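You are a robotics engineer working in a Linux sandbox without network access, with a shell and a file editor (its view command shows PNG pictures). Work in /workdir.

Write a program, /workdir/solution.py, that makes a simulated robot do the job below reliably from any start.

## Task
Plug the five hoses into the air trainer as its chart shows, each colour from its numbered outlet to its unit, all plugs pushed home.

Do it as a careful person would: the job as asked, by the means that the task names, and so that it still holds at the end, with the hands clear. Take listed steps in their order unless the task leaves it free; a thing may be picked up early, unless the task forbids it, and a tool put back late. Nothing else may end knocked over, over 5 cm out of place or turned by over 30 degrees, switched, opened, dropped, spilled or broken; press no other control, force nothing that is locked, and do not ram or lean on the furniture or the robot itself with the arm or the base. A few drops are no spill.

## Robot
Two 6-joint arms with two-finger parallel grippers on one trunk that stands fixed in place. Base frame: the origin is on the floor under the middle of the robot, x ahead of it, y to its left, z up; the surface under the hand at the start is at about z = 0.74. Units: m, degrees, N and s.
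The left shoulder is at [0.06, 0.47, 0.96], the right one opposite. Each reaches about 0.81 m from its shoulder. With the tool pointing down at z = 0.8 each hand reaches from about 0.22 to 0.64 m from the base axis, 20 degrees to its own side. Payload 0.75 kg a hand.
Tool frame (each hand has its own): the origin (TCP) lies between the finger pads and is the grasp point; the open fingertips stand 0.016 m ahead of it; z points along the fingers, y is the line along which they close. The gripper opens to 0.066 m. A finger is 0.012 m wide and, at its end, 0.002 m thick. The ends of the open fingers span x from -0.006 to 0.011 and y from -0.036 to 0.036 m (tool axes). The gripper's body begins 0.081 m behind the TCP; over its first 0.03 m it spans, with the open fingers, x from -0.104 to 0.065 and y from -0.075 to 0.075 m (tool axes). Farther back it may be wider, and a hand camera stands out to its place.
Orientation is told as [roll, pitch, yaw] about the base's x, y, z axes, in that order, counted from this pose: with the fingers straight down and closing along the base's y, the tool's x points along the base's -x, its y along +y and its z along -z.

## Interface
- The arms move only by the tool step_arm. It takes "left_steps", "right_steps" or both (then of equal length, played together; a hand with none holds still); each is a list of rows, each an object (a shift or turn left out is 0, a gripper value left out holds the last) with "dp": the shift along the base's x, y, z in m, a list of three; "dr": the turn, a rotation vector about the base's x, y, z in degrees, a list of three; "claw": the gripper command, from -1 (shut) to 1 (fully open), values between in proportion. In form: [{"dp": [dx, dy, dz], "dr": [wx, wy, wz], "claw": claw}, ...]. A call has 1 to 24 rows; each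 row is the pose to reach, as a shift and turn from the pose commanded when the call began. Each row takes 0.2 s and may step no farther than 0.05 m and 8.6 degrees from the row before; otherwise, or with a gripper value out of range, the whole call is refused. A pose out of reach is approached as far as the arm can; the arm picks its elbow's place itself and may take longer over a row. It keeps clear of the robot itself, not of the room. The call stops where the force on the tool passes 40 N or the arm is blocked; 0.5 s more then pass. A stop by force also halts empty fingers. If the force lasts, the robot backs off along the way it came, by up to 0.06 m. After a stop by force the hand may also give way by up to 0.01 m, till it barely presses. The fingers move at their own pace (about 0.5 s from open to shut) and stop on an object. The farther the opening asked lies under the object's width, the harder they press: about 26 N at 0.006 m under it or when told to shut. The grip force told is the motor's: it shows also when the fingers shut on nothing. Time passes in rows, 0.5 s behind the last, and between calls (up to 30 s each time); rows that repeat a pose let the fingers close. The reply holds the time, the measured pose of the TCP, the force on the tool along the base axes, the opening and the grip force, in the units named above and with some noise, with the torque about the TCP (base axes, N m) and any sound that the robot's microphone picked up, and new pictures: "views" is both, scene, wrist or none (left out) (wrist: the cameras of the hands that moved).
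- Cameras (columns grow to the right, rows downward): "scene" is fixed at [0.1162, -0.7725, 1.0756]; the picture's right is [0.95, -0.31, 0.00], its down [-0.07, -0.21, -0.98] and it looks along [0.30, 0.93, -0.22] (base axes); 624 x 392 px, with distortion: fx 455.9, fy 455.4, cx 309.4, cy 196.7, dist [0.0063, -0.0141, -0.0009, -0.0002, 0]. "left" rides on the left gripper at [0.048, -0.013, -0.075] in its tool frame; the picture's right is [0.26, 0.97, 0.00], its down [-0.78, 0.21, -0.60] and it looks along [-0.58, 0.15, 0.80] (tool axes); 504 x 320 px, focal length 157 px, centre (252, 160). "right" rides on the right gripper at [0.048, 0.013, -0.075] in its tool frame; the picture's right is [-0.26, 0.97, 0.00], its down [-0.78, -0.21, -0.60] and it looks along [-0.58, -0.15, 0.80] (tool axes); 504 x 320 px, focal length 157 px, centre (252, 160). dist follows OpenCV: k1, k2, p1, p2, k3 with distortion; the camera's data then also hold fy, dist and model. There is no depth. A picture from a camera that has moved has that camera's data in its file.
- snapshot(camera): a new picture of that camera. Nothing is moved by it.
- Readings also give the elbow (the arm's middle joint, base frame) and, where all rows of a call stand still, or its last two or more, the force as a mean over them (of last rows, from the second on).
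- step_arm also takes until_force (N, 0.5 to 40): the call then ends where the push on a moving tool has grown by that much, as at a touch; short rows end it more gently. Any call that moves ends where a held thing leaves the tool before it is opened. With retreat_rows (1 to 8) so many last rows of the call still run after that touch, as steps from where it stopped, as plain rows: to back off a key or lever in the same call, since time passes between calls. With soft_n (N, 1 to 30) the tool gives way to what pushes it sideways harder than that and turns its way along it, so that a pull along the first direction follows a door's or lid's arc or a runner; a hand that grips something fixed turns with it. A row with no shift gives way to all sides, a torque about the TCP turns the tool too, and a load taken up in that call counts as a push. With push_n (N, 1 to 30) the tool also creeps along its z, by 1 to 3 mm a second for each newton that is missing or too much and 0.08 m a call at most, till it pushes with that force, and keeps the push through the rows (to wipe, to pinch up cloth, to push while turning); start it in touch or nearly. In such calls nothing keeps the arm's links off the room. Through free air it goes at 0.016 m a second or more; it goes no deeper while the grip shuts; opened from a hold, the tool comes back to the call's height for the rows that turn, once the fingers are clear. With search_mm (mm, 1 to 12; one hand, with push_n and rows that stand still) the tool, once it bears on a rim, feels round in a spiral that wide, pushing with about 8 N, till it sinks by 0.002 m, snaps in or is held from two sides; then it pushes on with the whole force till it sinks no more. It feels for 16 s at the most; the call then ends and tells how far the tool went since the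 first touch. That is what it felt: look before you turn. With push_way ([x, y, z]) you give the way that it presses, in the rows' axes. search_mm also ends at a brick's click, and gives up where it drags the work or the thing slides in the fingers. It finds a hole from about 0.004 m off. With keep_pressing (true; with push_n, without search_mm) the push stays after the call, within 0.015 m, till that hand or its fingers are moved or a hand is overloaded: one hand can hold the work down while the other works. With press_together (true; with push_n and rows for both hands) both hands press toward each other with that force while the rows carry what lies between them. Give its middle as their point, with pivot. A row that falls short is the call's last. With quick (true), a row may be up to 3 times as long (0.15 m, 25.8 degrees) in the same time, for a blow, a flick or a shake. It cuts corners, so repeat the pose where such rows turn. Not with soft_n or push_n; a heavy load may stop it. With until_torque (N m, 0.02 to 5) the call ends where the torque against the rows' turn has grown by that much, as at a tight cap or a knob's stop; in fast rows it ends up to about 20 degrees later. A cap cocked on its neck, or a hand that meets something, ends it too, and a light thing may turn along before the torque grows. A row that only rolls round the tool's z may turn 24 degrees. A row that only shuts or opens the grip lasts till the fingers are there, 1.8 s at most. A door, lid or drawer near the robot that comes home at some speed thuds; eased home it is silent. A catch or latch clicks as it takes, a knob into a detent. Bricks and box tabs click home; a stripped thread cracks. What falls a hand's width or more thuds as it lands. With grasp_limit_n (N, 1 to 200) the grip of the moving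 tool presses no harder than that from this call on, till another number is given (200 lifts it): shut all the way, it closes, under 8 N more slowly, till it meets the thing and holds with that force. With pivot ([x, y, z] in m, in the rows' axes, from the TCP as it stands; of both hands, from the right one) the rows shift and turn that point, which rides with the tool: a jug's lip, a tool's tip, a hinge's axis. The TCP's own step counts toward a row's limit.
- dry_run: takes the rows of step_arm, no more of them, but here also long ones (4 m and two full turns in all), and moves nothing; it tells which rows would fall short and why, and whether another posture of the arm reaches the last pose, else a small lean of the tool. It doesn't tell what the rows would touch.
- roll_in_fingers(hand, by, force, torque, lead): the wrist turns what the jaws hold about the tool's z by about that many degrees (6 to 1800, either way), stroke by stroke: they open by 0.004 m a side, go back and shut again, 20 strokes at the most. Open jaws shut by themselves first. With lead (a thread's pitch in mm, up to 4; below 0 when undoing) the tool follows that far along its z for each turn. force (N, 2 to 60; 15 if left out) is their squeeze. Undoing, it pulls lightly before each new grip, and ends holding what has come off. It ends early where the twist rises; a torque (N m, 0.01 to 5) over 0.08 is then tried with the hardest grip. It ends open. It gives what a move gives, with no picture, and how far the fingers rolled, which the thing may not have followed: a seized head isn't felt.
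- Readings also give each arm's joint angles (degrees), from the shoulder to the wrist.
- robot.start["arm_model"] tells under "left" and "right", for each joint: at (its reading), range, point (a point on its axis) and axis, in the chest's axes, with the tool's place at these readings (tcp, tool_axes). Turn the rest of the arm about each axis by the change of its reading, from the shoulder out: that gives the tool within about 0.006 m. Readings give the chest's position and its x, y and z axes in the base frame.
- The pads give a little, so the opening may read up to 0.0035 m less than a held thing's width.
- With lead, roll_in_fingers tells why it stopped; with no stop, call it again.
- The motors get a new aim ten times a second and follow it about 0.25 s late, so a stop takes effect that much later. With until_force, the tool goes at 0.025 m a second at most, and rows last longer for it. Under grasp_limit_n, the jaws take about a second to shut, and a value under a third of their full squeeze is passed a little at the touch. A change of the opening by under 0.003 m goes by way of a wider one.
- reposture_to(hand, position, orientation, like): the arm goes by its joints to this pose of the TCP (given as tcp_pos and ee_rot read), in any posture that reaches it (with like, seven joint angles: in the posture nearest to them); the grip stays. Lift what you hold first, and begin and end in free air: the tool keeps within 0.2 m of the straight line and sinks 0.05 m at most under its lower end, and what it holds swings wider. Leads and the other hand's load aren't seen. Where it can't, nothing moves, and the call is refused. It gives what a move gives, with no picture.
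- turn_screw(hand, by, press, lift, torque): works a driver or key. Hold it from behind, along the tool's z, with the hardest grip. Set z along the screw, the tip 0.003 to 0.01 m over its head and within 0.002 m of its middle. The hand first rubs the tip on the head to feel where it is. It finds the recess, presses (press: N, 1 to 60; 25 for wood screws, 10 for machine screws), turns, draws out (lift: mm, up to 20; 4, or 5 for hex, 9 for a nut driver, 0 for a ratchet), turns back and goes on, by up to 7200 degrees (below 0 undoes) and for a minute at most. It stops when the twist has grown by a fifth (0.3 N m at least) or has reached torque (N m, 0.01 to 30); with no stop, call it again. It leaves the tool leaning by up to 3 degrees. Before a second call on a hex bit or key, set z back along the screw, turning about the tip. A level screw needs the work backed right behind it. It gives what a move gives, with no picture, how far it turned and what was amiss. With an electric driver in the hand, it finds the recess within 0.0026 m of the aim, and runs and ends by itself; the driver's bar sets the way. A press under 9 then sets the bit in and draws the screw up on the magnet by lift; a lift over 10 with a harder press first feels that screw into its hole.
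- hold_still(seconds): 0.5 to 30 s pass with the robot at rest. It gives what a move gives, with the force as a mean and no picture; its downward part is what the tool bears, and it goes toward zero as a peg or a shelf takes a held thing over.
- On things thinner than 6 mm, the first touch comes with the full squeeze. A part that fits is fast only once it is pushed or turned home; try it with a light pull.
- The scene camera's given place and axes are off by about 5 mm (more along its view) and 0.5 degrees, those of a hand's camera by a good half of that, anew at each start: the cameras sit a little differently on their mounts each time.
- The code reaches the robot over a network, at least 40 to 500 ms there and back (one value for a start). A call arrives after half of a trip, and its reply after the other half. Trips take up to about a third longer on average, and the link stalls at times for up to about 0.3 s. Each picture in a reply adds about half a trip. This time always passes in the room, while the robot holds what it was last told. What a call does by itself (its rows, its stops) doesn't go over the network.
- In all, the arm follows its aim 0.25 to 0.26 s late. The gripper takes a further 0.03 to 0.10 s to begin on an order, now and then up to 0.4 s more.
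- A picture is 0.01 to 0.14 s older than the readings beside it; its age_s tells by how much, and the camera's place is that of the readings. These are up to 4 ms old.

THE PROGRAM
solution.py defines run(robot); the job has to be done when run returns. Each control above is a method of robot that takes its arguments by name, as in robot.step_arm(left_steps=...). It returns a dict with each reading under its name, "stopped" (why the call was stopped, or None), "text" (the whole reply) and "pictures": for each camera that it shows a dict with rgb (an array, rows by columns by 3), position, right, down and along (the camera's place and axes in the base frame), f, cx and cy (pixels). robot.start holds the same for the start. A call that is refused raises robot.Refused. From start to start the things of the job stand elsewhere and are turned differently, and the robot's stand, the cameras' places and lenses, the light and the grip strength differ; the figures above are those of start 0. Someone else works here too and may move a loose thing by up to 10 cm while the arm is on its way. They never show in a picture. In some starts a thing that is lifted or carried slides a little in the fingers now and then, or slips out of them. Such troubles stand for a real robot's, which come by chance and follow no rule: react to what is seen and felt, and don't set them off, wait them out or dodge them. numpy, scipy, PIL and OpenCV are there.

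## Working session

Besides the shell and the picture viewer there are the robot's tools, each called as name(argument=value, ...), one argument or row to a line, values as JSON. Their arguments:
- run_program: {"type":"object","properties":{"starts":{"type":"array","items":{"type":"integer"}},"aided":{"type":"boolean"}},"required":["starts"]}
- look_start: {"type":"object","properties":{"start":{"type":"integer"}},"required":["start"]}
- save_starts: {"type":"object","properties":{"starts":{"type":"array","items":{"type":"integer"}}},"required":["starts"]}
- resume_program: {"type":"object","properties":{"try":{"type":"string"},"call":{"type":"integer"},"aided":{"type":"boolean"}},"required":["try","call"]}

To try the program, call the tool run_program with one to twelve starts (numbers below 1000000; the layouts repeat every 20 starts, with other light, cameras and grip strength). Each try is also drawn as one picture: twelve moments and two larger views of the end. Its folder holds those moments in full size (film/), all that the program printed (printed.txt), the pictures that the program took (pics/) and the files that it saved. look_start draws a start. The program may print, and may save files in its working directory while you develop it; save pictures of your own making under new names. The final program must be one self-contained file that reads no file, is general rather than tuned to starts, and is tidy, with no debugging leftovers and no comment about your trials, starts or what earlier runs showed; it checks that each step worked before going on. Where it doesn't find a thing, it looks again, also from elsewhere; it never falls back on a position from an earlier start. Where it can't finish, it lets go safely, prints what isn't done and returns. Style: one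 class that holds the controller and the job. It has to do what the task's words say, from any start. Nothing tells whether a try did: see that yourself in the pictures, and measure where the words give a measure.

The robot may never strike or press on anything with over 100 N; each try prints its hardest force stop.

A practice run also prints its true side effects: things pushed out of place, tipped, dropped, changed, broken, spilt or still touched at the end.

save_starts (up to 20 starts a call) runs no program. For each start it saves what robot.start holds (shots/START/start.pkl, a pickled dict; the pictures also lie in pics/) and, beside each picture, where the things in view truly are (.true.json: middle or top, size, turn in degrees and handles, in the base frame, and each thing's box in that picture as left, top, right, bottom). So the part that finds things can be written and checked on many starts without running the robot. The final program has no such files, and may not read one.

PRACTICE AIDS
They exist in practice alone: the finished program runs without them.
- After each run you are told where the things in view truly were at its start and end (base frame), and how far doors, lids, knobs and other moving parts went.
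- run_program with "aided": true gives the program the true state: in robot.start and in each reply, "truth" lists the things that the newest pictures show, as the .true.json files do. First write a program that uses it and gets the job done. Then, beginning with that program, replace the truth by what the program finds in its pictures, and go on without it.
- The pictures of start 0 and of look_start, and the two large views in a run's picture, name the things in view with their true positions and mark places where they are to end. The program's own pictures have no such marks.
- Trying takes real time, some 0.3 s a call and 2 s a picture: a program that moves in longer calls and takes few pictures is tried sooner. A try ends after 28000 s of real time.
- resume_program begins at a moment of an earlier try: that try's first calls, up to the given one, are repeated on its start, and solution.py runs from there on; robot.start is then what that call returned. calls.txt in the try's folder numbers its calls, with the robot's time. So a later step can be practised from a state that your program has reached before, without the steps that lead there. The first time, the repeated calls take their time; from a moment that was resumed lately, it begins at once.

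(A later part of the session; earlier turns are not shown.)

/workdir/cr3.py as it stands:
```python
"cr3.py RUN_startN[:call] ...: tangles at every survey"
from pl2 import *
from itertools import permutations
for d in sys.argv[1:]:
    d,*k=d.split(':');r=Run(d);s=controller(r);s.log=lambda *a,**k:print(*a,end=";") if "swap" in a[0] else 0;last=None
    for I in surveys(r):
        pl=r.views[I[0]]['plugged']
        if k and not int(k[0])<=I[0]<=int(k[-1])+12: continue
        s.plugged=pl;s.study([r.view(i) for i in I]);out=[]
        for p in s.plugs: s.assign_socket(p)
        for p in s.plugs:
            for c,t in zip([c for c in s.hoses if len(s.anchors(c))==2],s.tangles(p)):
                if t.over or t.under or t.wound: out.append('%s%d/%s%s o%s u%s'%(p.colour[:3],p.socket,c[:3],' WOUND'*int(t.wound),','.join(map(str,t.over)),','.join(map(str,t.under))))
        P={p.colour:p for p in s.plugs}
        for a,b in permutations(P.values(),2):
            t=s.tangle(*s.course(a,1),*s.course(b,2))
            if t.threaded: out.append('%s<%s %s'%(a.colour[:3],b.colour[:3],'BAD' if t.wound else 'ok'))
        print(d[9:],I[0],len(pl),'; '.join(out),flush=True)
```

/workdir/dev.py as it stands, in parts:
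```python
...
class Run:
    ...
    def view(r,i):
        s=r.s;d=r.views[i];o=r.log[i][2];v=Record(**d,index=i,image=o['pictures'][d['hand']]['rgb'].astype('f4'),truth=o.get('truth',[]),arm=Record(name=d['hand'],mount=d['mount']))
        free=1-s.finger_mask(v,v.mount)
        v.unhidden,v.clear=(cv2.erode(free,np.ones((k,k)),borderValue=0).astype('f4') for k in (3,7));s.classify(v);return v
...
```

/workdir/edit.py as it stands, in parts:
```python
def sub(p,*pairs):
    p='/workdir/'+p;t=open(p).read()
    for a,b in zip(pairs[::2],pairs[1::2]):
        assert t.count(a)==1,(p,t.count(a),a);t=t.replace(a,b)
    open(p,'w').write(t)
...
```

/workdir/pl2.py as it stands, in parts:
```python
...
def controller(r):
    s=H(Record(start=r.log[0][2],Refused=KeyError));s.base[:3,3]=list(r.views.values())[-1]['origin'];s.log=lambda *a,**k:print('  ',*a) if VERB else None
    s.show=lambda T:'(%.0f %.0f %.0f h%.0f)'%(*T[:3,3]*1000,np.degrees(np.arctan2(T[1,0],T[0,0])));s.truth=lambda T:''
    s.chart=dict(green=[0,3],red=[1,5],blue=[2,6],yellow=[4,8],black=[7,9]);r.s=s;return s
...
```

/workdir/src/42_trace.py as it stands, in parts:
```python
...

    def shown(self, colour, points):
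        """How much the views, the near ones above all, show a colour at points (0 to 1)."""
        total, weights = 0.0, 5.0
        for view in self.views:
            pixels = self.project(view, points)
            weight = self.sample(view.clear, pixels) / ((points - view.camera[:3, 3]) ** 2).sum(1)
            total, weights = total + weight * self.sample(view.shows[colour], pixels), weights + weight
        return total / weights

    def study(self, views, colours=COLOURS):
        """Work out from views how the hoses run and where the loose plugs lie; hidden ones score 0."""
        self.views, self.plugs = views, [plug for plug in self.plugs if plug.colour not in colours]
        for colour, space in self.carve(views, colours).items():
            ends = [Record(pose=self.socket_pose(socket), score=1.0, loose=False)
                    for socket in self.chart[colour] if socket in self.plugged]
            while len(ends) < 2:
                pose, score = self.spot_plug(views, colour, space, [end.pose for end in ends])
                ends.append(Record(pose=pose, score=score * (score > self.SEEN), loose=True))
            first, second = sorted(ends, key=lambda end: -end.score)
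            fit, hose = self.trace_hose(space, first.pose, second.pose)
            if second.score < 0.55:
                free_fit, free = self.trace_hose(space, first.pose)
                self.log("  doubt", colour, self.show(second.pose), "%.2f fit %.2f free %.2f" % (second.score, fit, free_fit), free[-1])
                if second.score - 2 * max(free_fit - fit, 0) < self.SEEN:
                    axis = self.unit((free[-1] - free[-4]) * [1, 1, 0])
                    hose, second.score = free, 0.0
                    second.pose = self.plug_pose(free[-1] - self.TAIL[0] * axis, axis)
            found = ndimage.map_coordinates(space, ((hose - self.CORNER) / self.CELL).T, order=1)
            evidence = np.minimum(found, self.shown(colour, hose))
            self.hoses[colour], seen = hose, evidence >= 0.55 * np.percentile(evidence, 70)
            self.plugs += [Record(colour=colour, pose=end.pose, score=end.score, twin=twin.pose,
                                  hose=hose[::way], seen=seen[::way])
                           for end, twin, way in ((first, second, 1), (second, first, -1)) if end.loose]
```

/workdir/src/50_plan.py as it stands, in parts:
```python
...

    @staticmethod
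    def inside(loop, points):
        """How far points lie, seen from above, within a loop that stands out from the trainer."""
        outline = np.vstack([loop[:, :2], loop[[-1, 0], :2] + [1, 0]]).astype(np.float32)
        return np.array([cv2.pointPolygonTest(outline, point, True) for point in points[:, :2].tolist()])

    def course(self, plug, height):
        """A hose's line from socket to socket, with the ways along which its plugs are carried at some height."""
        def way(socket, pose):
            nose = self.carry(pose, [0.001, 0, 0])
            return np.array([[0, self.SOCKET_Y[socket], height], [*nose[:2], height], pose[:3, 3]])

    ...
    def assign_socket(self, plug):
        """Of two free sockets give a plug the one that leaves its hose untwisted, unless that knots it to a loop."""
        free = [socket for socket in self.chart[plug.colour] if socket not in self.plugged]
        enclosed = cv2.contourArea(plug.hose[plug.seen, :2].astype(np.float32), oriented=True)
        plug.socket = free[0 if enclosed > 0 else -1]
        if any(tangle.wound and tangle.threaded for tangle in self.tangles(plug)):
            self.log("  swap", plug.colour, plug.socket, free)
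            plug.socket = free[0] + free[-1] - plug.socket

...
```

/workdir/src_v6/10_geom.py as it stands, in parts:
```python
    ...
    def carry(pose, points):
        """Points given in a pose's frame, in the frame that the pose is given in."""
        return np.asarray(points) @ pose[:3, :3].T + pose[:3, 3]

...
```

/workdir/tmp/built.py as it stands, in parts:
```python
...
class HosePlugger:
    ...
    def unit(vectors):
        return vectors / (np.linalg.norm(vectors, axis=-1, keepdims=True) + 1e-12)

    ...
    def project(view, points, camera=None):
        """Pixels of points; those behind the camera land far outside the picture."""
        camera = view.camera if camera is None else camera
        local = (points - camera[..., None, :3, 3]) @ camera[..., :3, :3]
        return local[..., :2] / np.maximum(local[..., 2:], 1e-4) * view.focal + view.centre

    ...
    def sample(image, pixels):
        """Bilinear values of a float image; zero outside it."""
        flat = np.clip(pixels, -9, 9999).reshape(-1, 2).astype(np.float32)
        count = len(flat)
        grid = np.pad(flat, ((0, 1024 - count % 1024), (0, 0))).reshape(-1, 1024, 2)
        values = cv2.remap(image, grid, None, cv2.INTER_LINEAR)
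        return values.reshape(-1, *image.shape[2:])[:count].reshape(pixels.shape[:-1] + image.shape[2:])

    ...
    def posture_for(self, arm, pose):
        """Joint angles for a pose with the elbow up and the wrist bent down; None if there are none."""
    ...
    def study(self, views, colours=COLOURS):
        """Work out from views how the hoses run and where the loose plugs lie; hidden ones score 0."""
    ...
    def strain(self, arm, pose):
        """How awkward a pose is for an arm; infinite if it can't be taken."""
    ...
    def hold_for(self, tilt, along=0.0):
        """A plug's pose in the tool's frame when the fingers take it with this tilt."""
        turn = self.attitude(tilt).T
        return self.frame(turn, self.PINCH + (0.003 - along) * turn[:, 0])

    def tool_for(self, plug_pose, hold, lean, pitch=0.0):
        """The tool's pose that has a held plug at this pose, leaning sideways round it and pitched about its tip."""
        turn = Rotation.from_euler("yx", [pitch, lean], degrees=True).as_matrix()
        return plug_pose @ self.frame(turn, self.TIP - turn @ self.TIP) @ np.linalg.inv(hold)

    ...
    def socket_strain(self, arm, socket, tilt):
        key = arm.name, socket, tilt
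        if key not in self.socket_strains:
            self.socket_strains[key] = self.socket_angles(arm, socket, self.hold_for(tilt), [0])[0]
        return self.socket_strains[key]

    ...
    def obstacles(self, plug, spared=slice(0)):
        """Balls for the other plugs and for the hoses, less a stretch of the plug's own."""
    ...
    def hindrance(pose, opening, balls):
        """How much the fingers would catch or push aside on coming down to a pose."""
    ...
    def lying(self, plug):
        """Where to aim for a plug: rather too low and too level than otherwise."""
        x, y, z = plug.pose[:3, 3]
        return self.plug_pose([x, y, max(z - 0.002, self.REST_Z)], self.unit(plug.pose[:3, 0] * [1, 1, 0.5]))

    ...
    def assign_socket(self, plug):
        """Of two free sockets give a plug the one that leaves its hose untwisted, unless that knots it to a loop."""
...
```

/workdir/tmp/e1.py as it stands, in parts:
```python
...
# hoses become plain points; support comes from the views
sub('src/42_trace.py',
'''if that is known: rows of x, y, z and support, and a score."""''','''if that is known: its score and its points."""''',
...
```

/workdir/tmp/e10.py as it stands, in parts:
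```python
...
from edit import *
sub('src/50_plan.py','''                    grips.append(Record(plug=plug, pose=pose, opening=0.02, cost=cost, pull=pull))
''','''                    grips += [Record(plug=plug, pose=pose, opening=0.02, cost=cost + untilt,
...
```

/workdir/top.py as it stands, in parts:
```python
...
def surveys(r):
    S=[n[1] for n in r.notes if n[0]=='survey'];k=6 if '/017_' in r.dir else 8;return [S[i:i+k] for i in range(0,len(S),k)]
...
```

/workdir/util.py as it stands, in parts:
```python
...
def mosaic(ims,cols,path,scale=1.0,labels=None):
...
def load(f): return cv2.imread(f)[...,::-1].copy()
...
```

View /workdir/tmp/m.png

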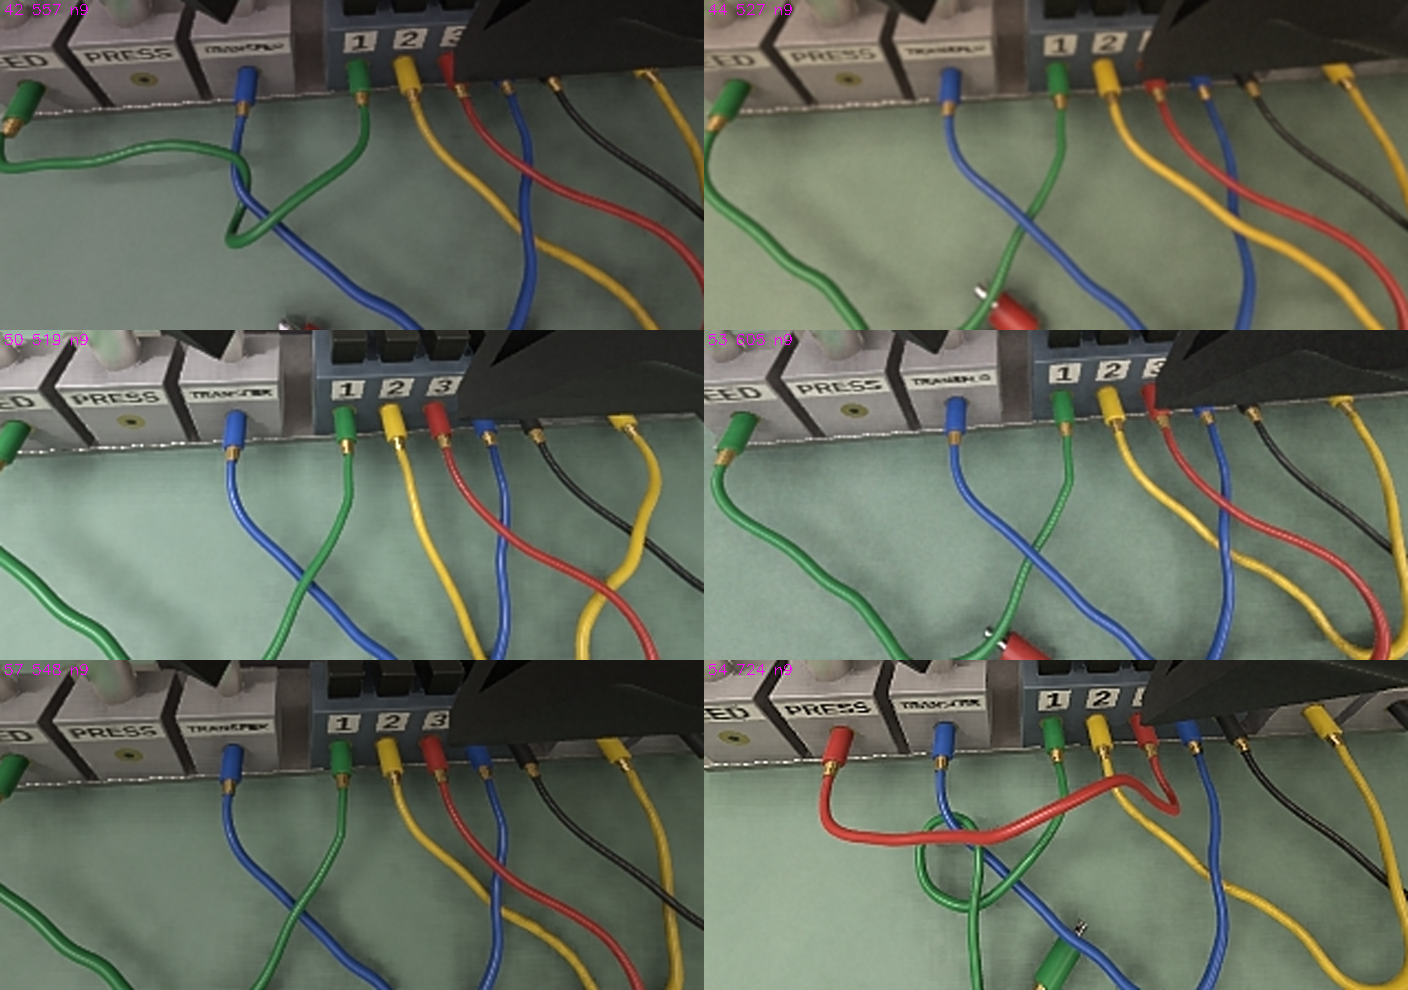

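```bash
cd /workdir && cat > zm.py <<'E'
"zm.py RUN start:call:x:y[:views[:size]] -> crops round a table point from the survey's views"
from pl2 import *
ims=[];L=[];R={}
for a in sys.argv[2:]:
    n,k,x,y,ks,sz=(a+'::').split(':')[:6];sz=int(sz or 60)
    if n not in R: R={n:Run(sys.argv[1]+'_start'+n)};controller(R[n])
    r=R[n];s=r.s;I=[q for q in surveys(r) if q[0]<=int(k)][-1];nxt=min(i for i in r.views if i>I[-1])
    for j in ks or '15':
        v=r.view(nxt if j=='n' else I[int(j)]);c=s.project(v,np.array([[int(x)/1000,int(y)/1000,.01]]))[0]
        im=cv2.getRectSubPix(v.image.astype(np.uint8),(2*sz,int(1.5*sz)),tuple(c.round().tolist()))[::-1,::-1]
        ims.append(cv2.resize(im,(480,360),interpolation=cv2.INTER_CUBIC));L.append('%s %d'%(n,v.index))
mosaic(ims,3,'tmp/m.png',1,L)
E
python zm.py 022 42:370:-170:70:15n:70 54:380:-160:80:15:70 54:500:-190:130:n:90 42:270:-150:100:15:80 54:260:-150:100:1:80; python cr3.py 022_start42:40:380 022_start54:40:380
```

```text
42 85 1 gre<blu BAD; blu<gre ok
42 152 2 gre<blu BAD; blu<gre ok
42 201 3 yel4/bla o29 u; gre<blu BAD; blu<gre ok
42 253 4 gre<blu BAD; blu<gre ok
42 309 5 blu2/yel o24 u; gre<blu BAD; blu<gre ok
42 360 6 
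54 90 1 gre<blu BAD; blu<gre ok
54 140 2 gre<blu BAD; blu<gre ok
54 194 3 yel4/bla o32 u; gre<blu BAD; blu<gre ok
54 248 4 gre<blu BAD; blu<gre ok
54 297 5 blu2/yel o26 u; gre<blu BAD; blu<gre ok
  swap green 0 [0, 3];  swap green 3 [0, 3];54 347 6 gre3/blu o20 u38; gre0/blu o27 u9
```

View /workdir/tmp/m.png

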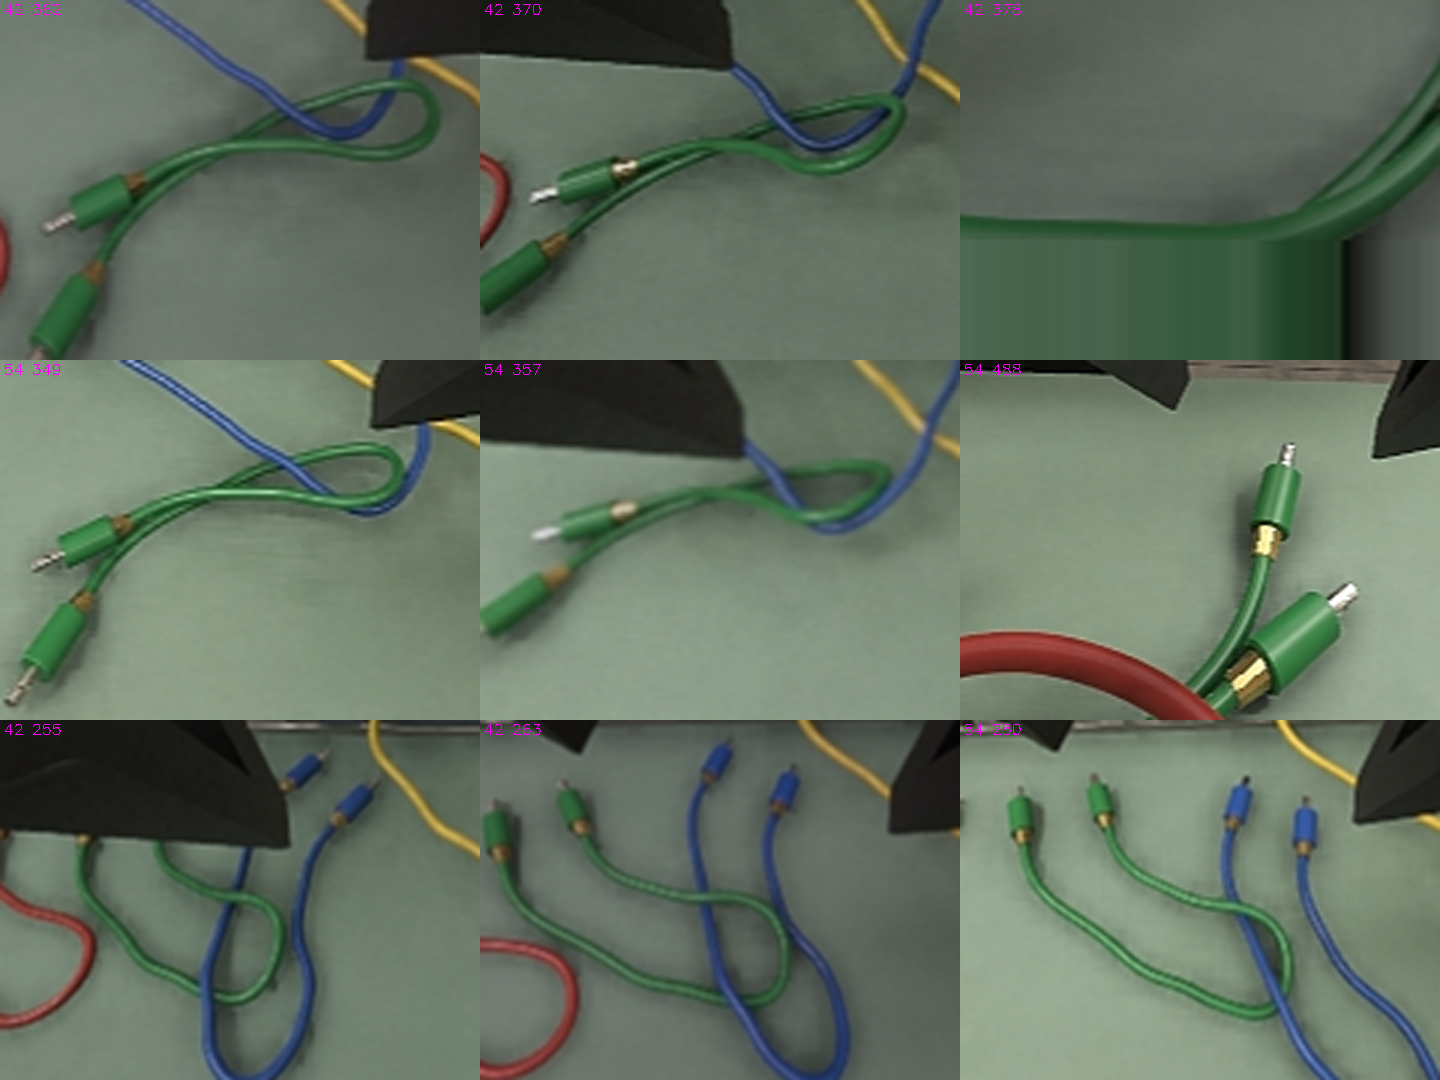

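```bash
cd /workdir && cat > sc1.py <<'E'
"self contacts of loose hoses -> tmp/sc_N.pkl"
from pl2 import *
import pickle
out=[];seen=[]
for d in sys.argv[2:]:
    try: r=Run(d)
    except Exception: continue
    s=controller(r);last=None;seen=[]
    for I in surveys(r):
        pl=r.views[I[0]]['plugged']
        if pl==last or len(pl)%2: continue
        s.plugged=last=pl;V=[r.view(i) for i in I];C=[c for c in s.COLOURS if c not in pl.values()];s.plugs=[];s.study(V,C)
        for c in C:
            h=s.hoses[c];n=len(h);gaps=np.linalg.norm(h[:,None,:2]-h[:,:2],axis=2)+np.tri(n,n,12);i,j=np.unravel_index(gaps.argmin(),gaps.shape)
            if gaps[i,j]<.013:
                m=(h[i]+h[j])/2;a,b,cc,e=s.unit(h[np.clip([i-5,i+5,j-5,j+5],0,n-1),:2]-m[:2]);x=(a-e)@(b-cc)
                v=max(V,key=lambda v:s.sample(v.clear,s.project(v,h[[max(i-5,0),i,i+5,j-5,min(j+5,n-1)]])).mean()**3/np.linalg.norm(v.camera[:3,3]-m));px=s.project(v,m[None])[0]
                im=cv2.resize(cv2.getRectSubPix(v.image.astype(np.uint8),(90,90),tuple(px.round().tolist()))[::-1,::-1],(240,240),interpolation=cv2.INTER_CUBIC)
                out.append(('%s %d %s g%.1f %s'%(d[9:],I[0],c[:3],gaps[i,j]*1000,'X' if x<0 else 'T'),im,(i,j,n)));print(out[-1][0],i,j,n,flush=True)
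pickle.dump(out,open('tmp/sc_%s.pkl'%sys.argv[1],'wb'))
E
(python sc1.py a $(cd runs; ls -d 022* 019*) > tmp/a.txt 2>&1 & sleep 2; python sc1.py b $(cd runs; ls -d 021* 020*) > tmp/b.txt 2>&1; wait); cat tmp/a.txt tmp/b.txt | tr '\n' ';'; python - <<'E'
import pickle,sys;sys.path.insert(0,'/workdir')
from util import mosaic
o=pickle.load(open('/workdir/tmp/sc_a.pkl','rb'))+pickle.load(open('/workdir/tmp/sc_b.pkl','rb'))
u={}
for l,im,_ in o: u[(l.split()[0],l.split()[2],l.split()[4])]=(l,im)
o=list(u.values())[:30]
mosaic([x[1] for x in o],6,'/workdir/tmp/m.png',1,[x[0] for x in o])
E
```

```text
Still running in the background as job /tmp/bash_jobs.1000/5135b89c57a7 (pid 22958).
```

View /workdir/tmp/m.png

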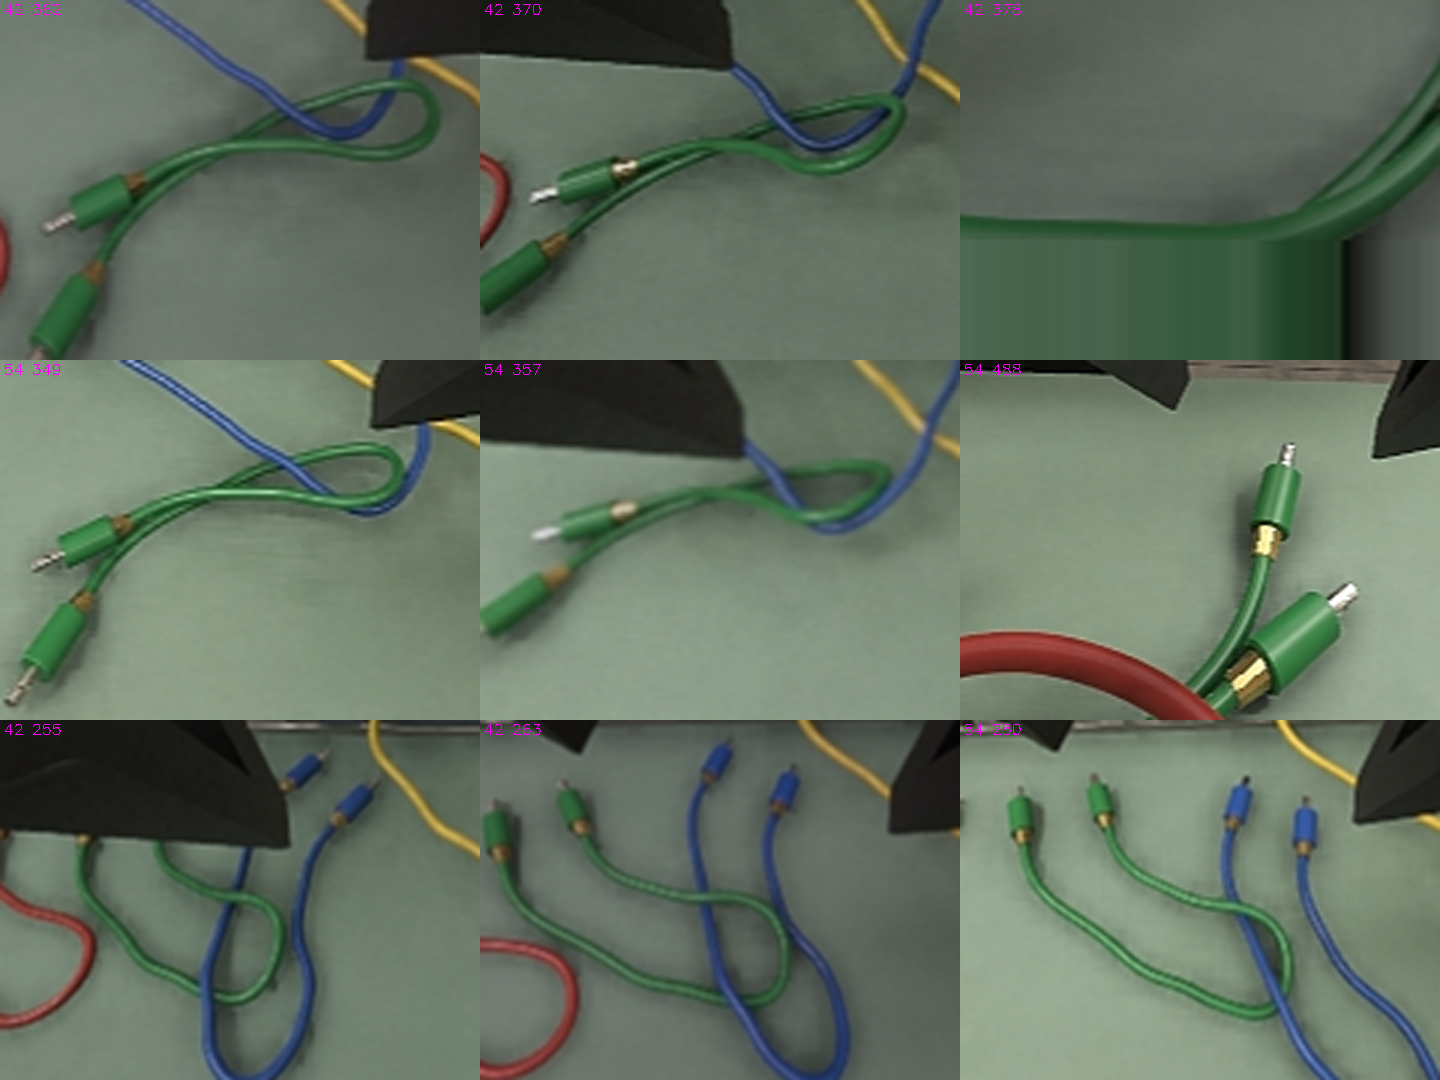

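```bash
cd /workdir && cat /tmp/bash_jobs.1000/5135b89c57a7/stdout | cut -c1-3000; tail -3 /tmp/bash_jobs.1000/5135b89c57a7/stderr
```

```text
14 364 gre g2.5 X 7 43 46;14 464 gre g1.6 X 8 43 47;2 147 gre g2.3 X 7 43 46;2 262 gre g2.0 X 6 45 47;42 360 gre g5.6 T 9 41 46;51 36 gre g2.9 X 8 44 47;51 139 gre g3.7 X 9 43 47;51 242 gre g3.4 X 9 43 47;51 361 gre g3.0 X 8 44 47;54 347 gre g1.1 X 9 42 47;54 470 gre g0.9 X 6 41 43;57 36 bla g2.9 X 19 48 51;57 145 bla g10.4 T 28 42 46;57 252 bla g3.7 X 30 43 46;Traceback (most recent call last):;  File "/workdir/sc1.py", line 8, in <module>;    s=controller(r);last=None;seen=[];  File "/workdir/pl2.py", line 4, in controller;    s=H(Record(start=r.log[0][2],Refused=KeyError));s.base[:3,3]=list(r.views.values())[-1]['origin'];s.log=lambda *a,**k:print('  ',*a) if VERB else None;                                                                 ~~~~~~~~~~~~~~~~~~~~~~^^^^;IndexError: list index out of range;1 36 bla g2.4 X 4 39 50;1 140 bla g1.8 X 5 39 51;1 299 bla g2.5 X 3 39 49;11 36 gre g2.8 X 8 44 47;11 135 gre g2.6 X 8 44 47;11 238 red g9.0 T 8 32 46;11 449 red g8.3 T 4 37 48;19 355 red g7.6 T 12 38 51;4 268 blu g1.2 T 7 43 46;21 36 bla g5.6 T 3 41 51;22 262 gre g0.3 T 11 40 47;22 387 gre g1.0 X 6 45 47;24 259 blu g6.0 T 7 42 45;24 366 blu g1.4 X 6 44 46;24 470 blu g1.3 X 6 44 46;31 36 gre g3.1 X 7 44 47;31 135 gre g3.5 X 7 44 47;31 235 gre g2.0 X 8 43 47;31 336 gre g1.2 X 8 43 47;
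Traceback (most recent call last):
  File "<stdin>", line 3, in <module>
FileNotFoundError: [Errno 2] No such file or directory: '/workdir/tmp/sc_a.pkl'
```

```bash
cd /workdir && python - <<'E'
import pickle,sys;sys.path.insert(0,'/workdir')
from util import mosaic
o=pickle.load(open('/workdir/tmp/sc_b.pkl','rb'))
o=[x for x in o if x[0].split()[:2] not in (['1','140'],['1','299'],['11','135'],['31','135'],['31','235'])]
mosaic([x[1] for x in o],5,'/workdir/tmp/m.png',1,[x[0] for x in o])
E
```

```text
(no output)
```

View /workdir/tmp/m.png

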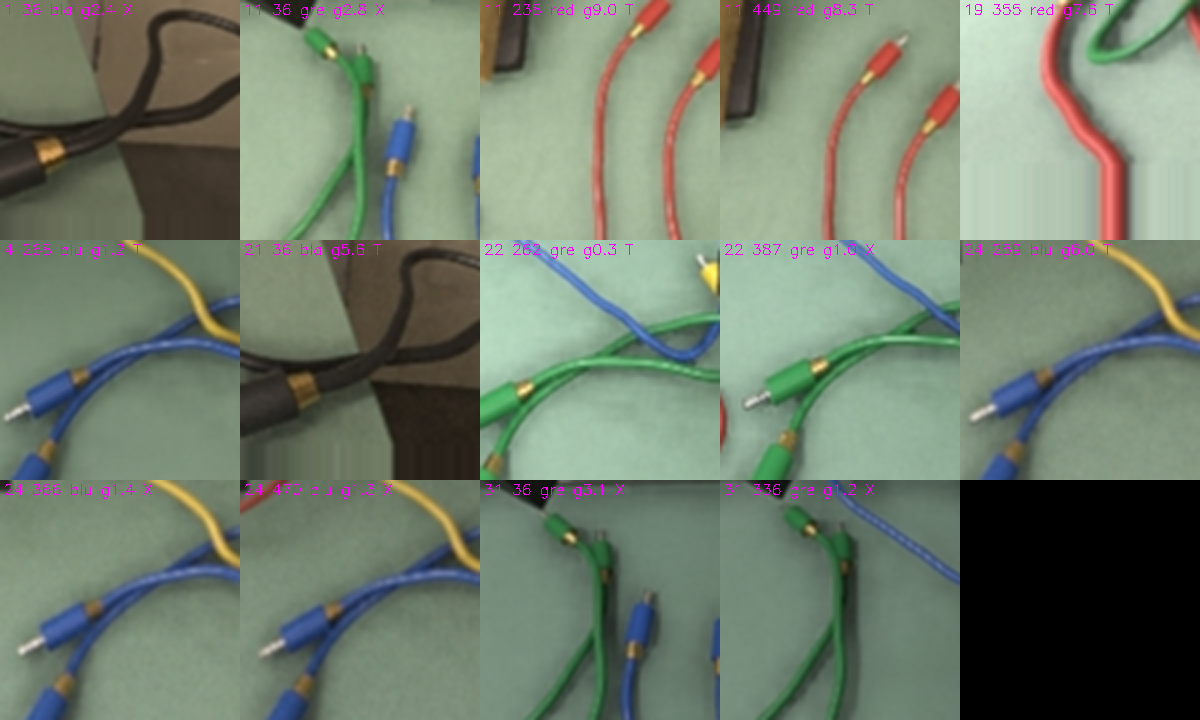

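```bash
cd /workdir && cat > /tmp/e4.py <<'E'
import sys;sys.path.insert(0,'/workdir')
from edit import sub
sub('src/42_trace.py','''    def shown(self''','''    def cross_legs(self, hose, start, end):
        """Where the legs of a hose meet, one lies across the other; join them up that way."""
        gaps = np.linalg.norm(hose[:, None, :2] - hose[:, :2], axis=2) + np.tri(len(hose), k=12)
        first, last = np.unravel_index(gaps.argmin(), gaps.shape)
        before, bend, after = np.split(hose, [first + 1, last])
        fork = np.vstack([self.carry(start, self.TIP), before, after, self.carry(end, self.TIP)])
        touching = gaps.min() < 0.007 and self.area(bend) * self.area(fork) > 0
        return np.vstack([before, bend[::-1], after]) if touching else hose

    def shown(self''','''            found = ndimage.map_coordinates(space, ((hose''','''            hose = self.cross_legs(hose, first.pose, second.pose)
            found = ndimage.map_coordinates(space, ((hose''')
sub('src/10_geom.py','''    @staticmethod
    def project(''','''    @staticmethod
    def area(points):
        """The area that points enclose, seen from above; negative if they run clockwise."""
        return cv2.contourArea(points[:, :2].astype(np.float32), oriented=True)

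    @staticmethod
    def project(''')
sub('src/50_plan.py','''        enclosed = cv2.contourArea(plug.hose[plug.seen, :2].astype(np.float32), oriented=True)
        plug.socket = free[0 if enclosed > 0 else -1]
''','''        plug.socket = free[0 if self.area(plug.hose[plug.seen]) > 0 else -1]
''')
E
python /tmp/e4.py && ./build.sh && (V=1 python pl2.py 022 42:370:1 54:380:1 51:380:1 > tmp/a.txt & V=1 python pl2.py 021 22:270 24:270 21:40 > tmp/b.txt; wait; cat tmp/a.txt tmp/b.txt | cut -c1-200); sh dv.sh 022_start44 250 280 150 | head
```

```text
     swap green 3 [0, 3]
     swap green 0 [0, 3]
     green 3 (-174 133 11 h122) score 0.68 drawback -2.5 snag 0 right t20 o0.021 s3 cost 8.8
     tug green left at [-161.85   61.56   34.88] by [-28.7  -69.29   0.  ] cost 7.7
42:370:1 5.4s 0.4s ('green', 3, 'left', 'cost 7.7', 'tug', '(-174 133 11 h122)', array([-0.03, -0.07,  0.  ]))
     swap green 3 [0, 3]
     swap green 0 [0, 3]
     green 3 (-154 152 8 h116) score 0.64 drawback -2.5 snag 0 left t10 o0.030 s3 cost 8.7
     tug green left at [-153.09   64.52   45.3 ] by [-19.13  46.19   0.  ] cost 7.2
     red 5 (-90 263 8 h-27) score 0.85 drawback 0.0 snag 0 left t10 o0.030 s5 cost 1.4
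54:380:1 5.4s 0.8s ('red', 5, 'left', 'cost 1.4', 5, '(-90 263 8 h-27)', False)
     green 0 (-83 145 8 h9) score 0.59 drawback 0.0 snag 0 left t33 o0.030 s0 cost 12.4
     tug green left at [-171.59  166.34   16.67] by [-53.03  53.03   0.  ] cost 8.6
     green 3 (-54 179 9 h40) score 0.70 drawback 4.0 snag 0 left t26 o0.021 s3 cost 3.4
51:380:1 5.7s 0.7s ('green', 3, 'left', 'cost 3.4', 3, '(-54 179 9 h40)', False)
     doubt yellow (-103 -24 8 h19) 0.41 fit 0.43 free 0.44 [-0.13 -0.03  0.  ]
     swap green 3 [0, 3]
     swap green 0 [0, 3]
     green 3 (-174 137 9 h112) score 0.74 drawback -2.5 snag 0 left t10 o0.030 s3 cost 4.9
     yellow 8 (-87 -75 7 h15) score 0.64 drawback 0.0 snag 0 right t33 o0.030 s8 cost 1.0
22:270 6.9s 0.3s ('yellow', 8, 'right', 'cost 1.0', 8, '(-87 -75 7 h15)', False)
     swap blue 6 [2, 6]
     swap blue 2 [2, 6]
     blue 6 (-192 17 8 h125) score 0.66 drawback -2.5 snag 0 right t20 o0.030 s6 cost 6.1
     green 3 (-70 162 8 h-11) score 0.83 drawback 0.0 snag 0 left t26 o0.030 s3 cost 0.1
24:270 7.4s 0.2s ('green', 3, 'left', 'cost 0.1', 3, '(-70 162 8 h-11)', False)
     black 7 (-91 -217 9 h69) score 0.61 drawback 4.0 snag 0 right t20 o0.030 s7 cost 0.2
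21:40 11.4s 0.1s ('black', 7, 'right', 'cost 0.2', 7, '(-91 -217 9 h69)', False)
259 survey {9: 'black', 7: 'black', 8: 'yellow', 4: 'yellow'} 6
259   green 3 (-70.0 161.2 7.7 h-10 p1) score 0.84 drawback 0.0 snag 0 left t26 o0.030 s3 cost 0.2
259 TAKE green 3 3 left
262 again (-69.9 160.9 7.6 h-8 p0) 0.85
262 refined (-71.7 161.6 7.0 h-10 p-0) true(-72.0 162.4 7.0 h-11 p0)
262   grip 26 0.03 3 cost 0.2 [-77.09 162.56  19.44]
267   at [ 1.27 -0.57  0.55] [-0.4  1.5  2. ]
267   at [ 1.27 -0.57  0.55] [-0.4  1.5  2. ]
268   closed 0.0137
275 hold 0.0137 (-37.7 71.0 48.7 h0 p-0) (-37.1 71.2 48.8 h-1 p0) true(-38.0 71.0 49.0 h0 p1)
```

View /workdir/tmp/m.png

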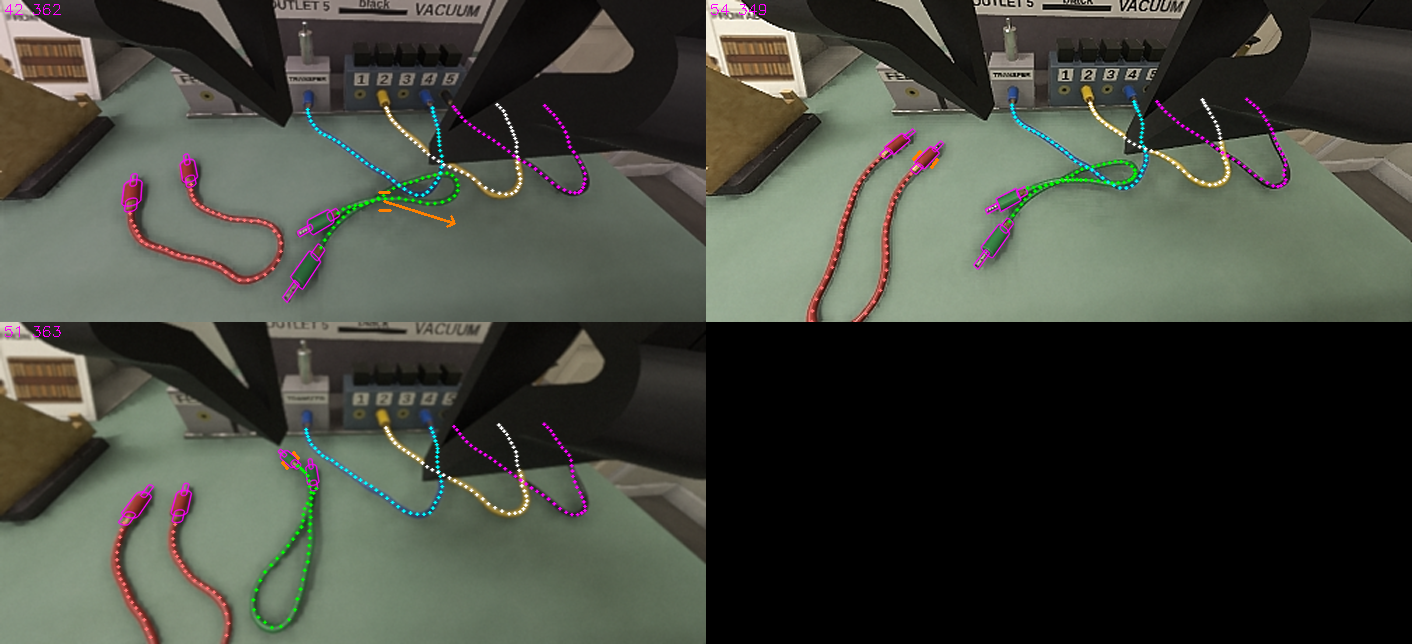

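```bash
cd /workdir && cat > gb.py <<'E'
"gb.py RUN start:call:colour:socket -> grip cost breakdown"
from pl2 import *
np.set_printoptions(precision=1,linewidth=200,suppress=True)
for a in sys.argv[2:]:
    n,k,c,so=a.split(':');r=Run(sys.argv[1]+'_start'+n);s=controller(r);I=[x for x in surveys(r) if x[0]<=int(k)][-1];V=[r.view(i) for i in I];s.plugged=V[0].plugged;s.study(V)
    for p in s.plugs: s.assign_socket(p)
    p=[p for p in s.plugs if p.colour==c and p.socket==int(so)][0];B=s.obstacles(p);L=s.lying(p);print(a,s.show(p.pose))
    loc=(B[:,:3]-L[:3,3])@L[:3,:3];print((loc[np.linalg.norm(loc[:,:2],axis=1)<.027]*1000).round().T)
    for tilt in (33,26,20,10,-5):
        pose=s.tool_for(L,s.hold_for(tilt),0)
        print(tilt,'hind',np.array([s.hindrance(pose,o,B) for o in (.03,.025,.021)]),'strain',np.array([s.strain(a,pose) for a in s.arms]),'socket',np.array([s.socket_strain(a,p.socket,tilt) for a in s.arms]),[None if j is None else np.degrees(j).round() for j in (s.posture_for(a,pose) for a in s.arms)])
E
python gb.py 022 42:370:green:3 54:380:green:3; python gb.py 021 24:270:blue:6
```

```text
42:370:green:3 (-174 133 11 h122)
[[ 15. -23. -17.  -9.  -2.   5.]
 [ 21.  10.  10.  11.  14.  16.]
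 [ -4.   3.  -1.  -2.  -3.  -3.]]
33 hind [11.6 11.4 10.6] strain [inf inf] socket [0.1 0.1] [None, array([ 51.,  60.,  61.,  51.,  55., -99.])]
26 hind [11.6 11.4  9.9] strain [inf inf] socket [0.1 0.2] [None, array([ 53.,  60.,  58.,  41.,  56., -90.])]
20 hind [11.6 11.4  9.5] strain [inf inf] socket [0.1 0.2] [None, array([ 55.,  60.,  55.,  32.,  57., -83.])]
10 hind [11.6 11.4  9.6] strain [inf 0.7] socket [1.1 1.6] [None, array([ 58.,  62.,  47.,  19.,  63., -71.])]
-5 hind [11.6 11.4 11. ] strain [inf inf] socket [inf inf] [None, None]
54:380:green:3 (-154 152 8 h116)
[[ 11. -25. -18. -11.  -5.   2.]
 [ 24.   5.   7.  10.  14.  18.]
 [ -1.  -5.  -6.  -5.  -4.  -3.]]
33 hind [11.5 11.4  6.9] strain [inf inf] socket [0.1 0.4] [array([ 52.,  55.,  65.,  -7.,  91., 169.]), None]
26 hind [11.5 11.4  6.8] strain [inf inf] socket [0.  0.6] [array([ 51.,  50.,  74.,  -6.,  81., 169.]), None]
20 hind [11.5 11.4  6.8] strain [1.5 inf] socket [0.  1.1] [array([ 50.,  46.,  81.,  -5.,  72., 169.]), None]
10 hind [11.5 11.4  6.8] strain [ 1. inf] socket [0.5 inf] [array([ 49.,  39.,  92.,  -3.,  58., 167.]), None]
-5 hind [11.5 11.4  6.8] strain [0.3 inf] socket [inf inf] [array([ 47.,  32., 106.,   3.,  36., 161.]), None]
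24:270:blue:6 (-192 17 8 h125)
[[ 10. -25. -18. -11.  -5.   1.]
 [ 24.   4.   5.   8.  12.  17.]
 [ -1.  -4.  -5.  -5.  -5.  -4.]]
33 hind [11.4 11.4 11.3] strain [inf inf] socket [0.2 0.1] [None, array([  51.,   49.,   79.,   41.,   50., -100.])]
26 hind [11.5 11.5 11.3] strain [inf  0.] socket [0.3 0. ] [None, array([ 54.,  48.,  77.,  31.,  51., -91.])]
20 hind [11.5 11.5 11.3] strain [inf  0.] socket [0.4 0.1] [None, array([ 56.,  49.,  75.,  22.,  52., -83.])]
10 hind [11.5 10.4 10.2] strain [inf  0.] socket [5.9 0.6] [None, array([ 60.,  50.,  69.,  10.,  57., -71.])]
-5 hind [11.5  9.   8.9] strain [inf  0.] socket [inf inf] [None, array([ 65.,  55.,  59.,  -6.,  69., -58.])]
```

```bash
cd /workdir && for d in 019_start2 019_start14 020_start4 021_start22 021_start24 022_start44 022_start50 022_start53 022_start57 021_start37 021_start33; do grep -A5 -E "refined \(.* h-?(1[0-9][0-9]|9[0-9]) " runs/$d/dev.txt | grep -E "refined|grip|closed|TROUBLE" | cut -c1-95 | sed -E 's/ true.*//; s/ +/ /g' | tr '\n' ';' | sed "s/^/$d /"; echo; done; cat gs2.py | head -30
```

```text
019_start2 280 refined (-215.6 142.5 9.1 h147 p12);280 grip 26 0.03 3 cost 0.3 [-210.87 137.39 18.65];289 closed 0.0136;340 refined (-92.3 94.8 13.0 h67 p-23);340 grip 33 0.03 0 cost 9.7 [-97.02 91.91 23.27];349 closed 0.013;349 TROUBLE the fingers stand 0.0130 m apart, so they have no firm hold of a plug;
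019_start14 482 refined (-204.4 161.2 9.1 h156 p12);482 grip 20 0.03 3 cost 0.3 [-200.12 157.39 19. ];488 closed 0.0134;535 refined (-158.8 82.8 10.4 h-122 p-20);535 grip 33 0.03 0 cost 9.1 [-157.69 87.63 20.86];542 closed 0.0134;
020_start4 286 refined (-234.4 16.1 9.0 h160 p12);286 grip 26 0.03 6 cost 0.0 [-228.11 13.89 18.8 ];291 closed 0.0134;890 refined (-147.4 -72.4 17.3 h-85 p-3);890 grip 20 0.03 6 cost 11.8 [-147.78 -68.48 27.5 ];897 closed 0.0134;
021_start22 677 refined (-258.6 96.2 9.1 h-134 p12);677 grip 33 0.03 0 cost 13.0 [-253.07 102.09 18.24];687 closed 0.0118;687 TROUBLE the fingers stand 0.0118 m apart and have no proper hold;
021_start24 608 refined (-100.0 83.8 8.8 h20 p3);608 grip 33 0.03 2 cost 1.4 [-106.81 81.32 18.84];614 closed 0.0136;657 refined (-75.3 -30.4 14.9 h-28 p-28);657 grip 33 0.03 6 cost 1.1 [-76.01 -30.03 25.06];664 closed 0.0136;

022_start50 262 refined (-105.4 -39.3 7.6 h-40 p-0);262 grip 26 0.021 4 cost 1.3 [-110.5 -36.85 19.35];268 closed 0.0137;311 refined (-121.2 -79.2 8.4 h-45 p1);311 grip 26 0.03 8 cost 1.3 [-125.09 -75.23 19.38];317 closed 0.0134;
022_start53 193 refined (-135.5 -159.2 7.9 h-89 p-5);193 grip 26 0.03 7 cost 0.3 [-135.57 -154.22 19.63];199 closed 0.0139;
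022_start57 413 refined (-123.0 66.2 10.4 h-105 p-18);413 grip 26 0.03 2 cost 1.6 [-122.15 69.57 21.01];419 closed 0.0137;
021_start37 435 refined (-166.6 64.6 7.3 h-99 p-1);435 grip 26 0.03 6 cost 0.1 [-165.78 69.89 19.49];442 closed 0.0137;

from pl2 import *
import re
rows=[]
for d in sorted(glob.glob('runs/'+sys.argv[1]+'*')):
    r=Run(d[5:]);L=open(d+'/dev.txt').read().split('\n')
    for j,l in enumerate(L):
        if ' closed ' in l:
            i=int(l.split()[0]);n,k,out=r.log[i];h='left' if 'left_steps' in k else 'right'
            if k.get('grasp_limit_n',200)<100: continue
            R=Rot.from_euler('xyz',r.log[i-1][2][h+'_ee_rot'],degrees=True).as_matrix()@H.TOOL_DOWN
            vi=max(x for x in r.views if x<i);R0=Rot.from_euler('xyz',r.log[vi-1][2][h+'_ee_rot'],degrees=True).as_matrix()@H.TOOL_DOWN;R=R@R0.T@r.views[vi]['tool'][:3,:3]
            f=lambda s:[float(x) for x in re.findall(r'-?\d+\.\d*',s)]
            a,b=f(L[j-2]),f(L[j-1]);hold=[x for x in L[j+1:j+3] if ' hold ' in x]
            e=np.array(f(hold[0]))[1:].reshape(-1,3) if hold else np.zeros((3,3))
            if len(e)<3:e=np.zeros((3,3))
            rows.append([int(d.split('start')[1]),i,np.degrees(np.arcsin(-R[2,0])),np.degrees(np.arcsin(R[2,1])),a[2],a[5],b[0],b[1],b[2],b[5],out[h+'_width']*1000,bool(out['stopped']),*(e[2]-e[0])[[0,2]],*(e[2]-e[1])[[0,2]]])
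A=np.array(rows);np.set_printoptions(precision=1);print('start call tilt lean z1 F1 x y z F open stop prior(x z) fit(x z)');print(np.percentile(A,[5,25,50,75,95],axis=0));print(A[(A[:,11]>0)|(abs(A[:,10]-13.55)>.3)|(abs(A[:,15])>1.5)])
mosaic([scatter(A[:,4],A[:,5],title='z,F'),scatter(A[:,8],A[:,10],title='z,open')],2,'tmp/m.png')
```

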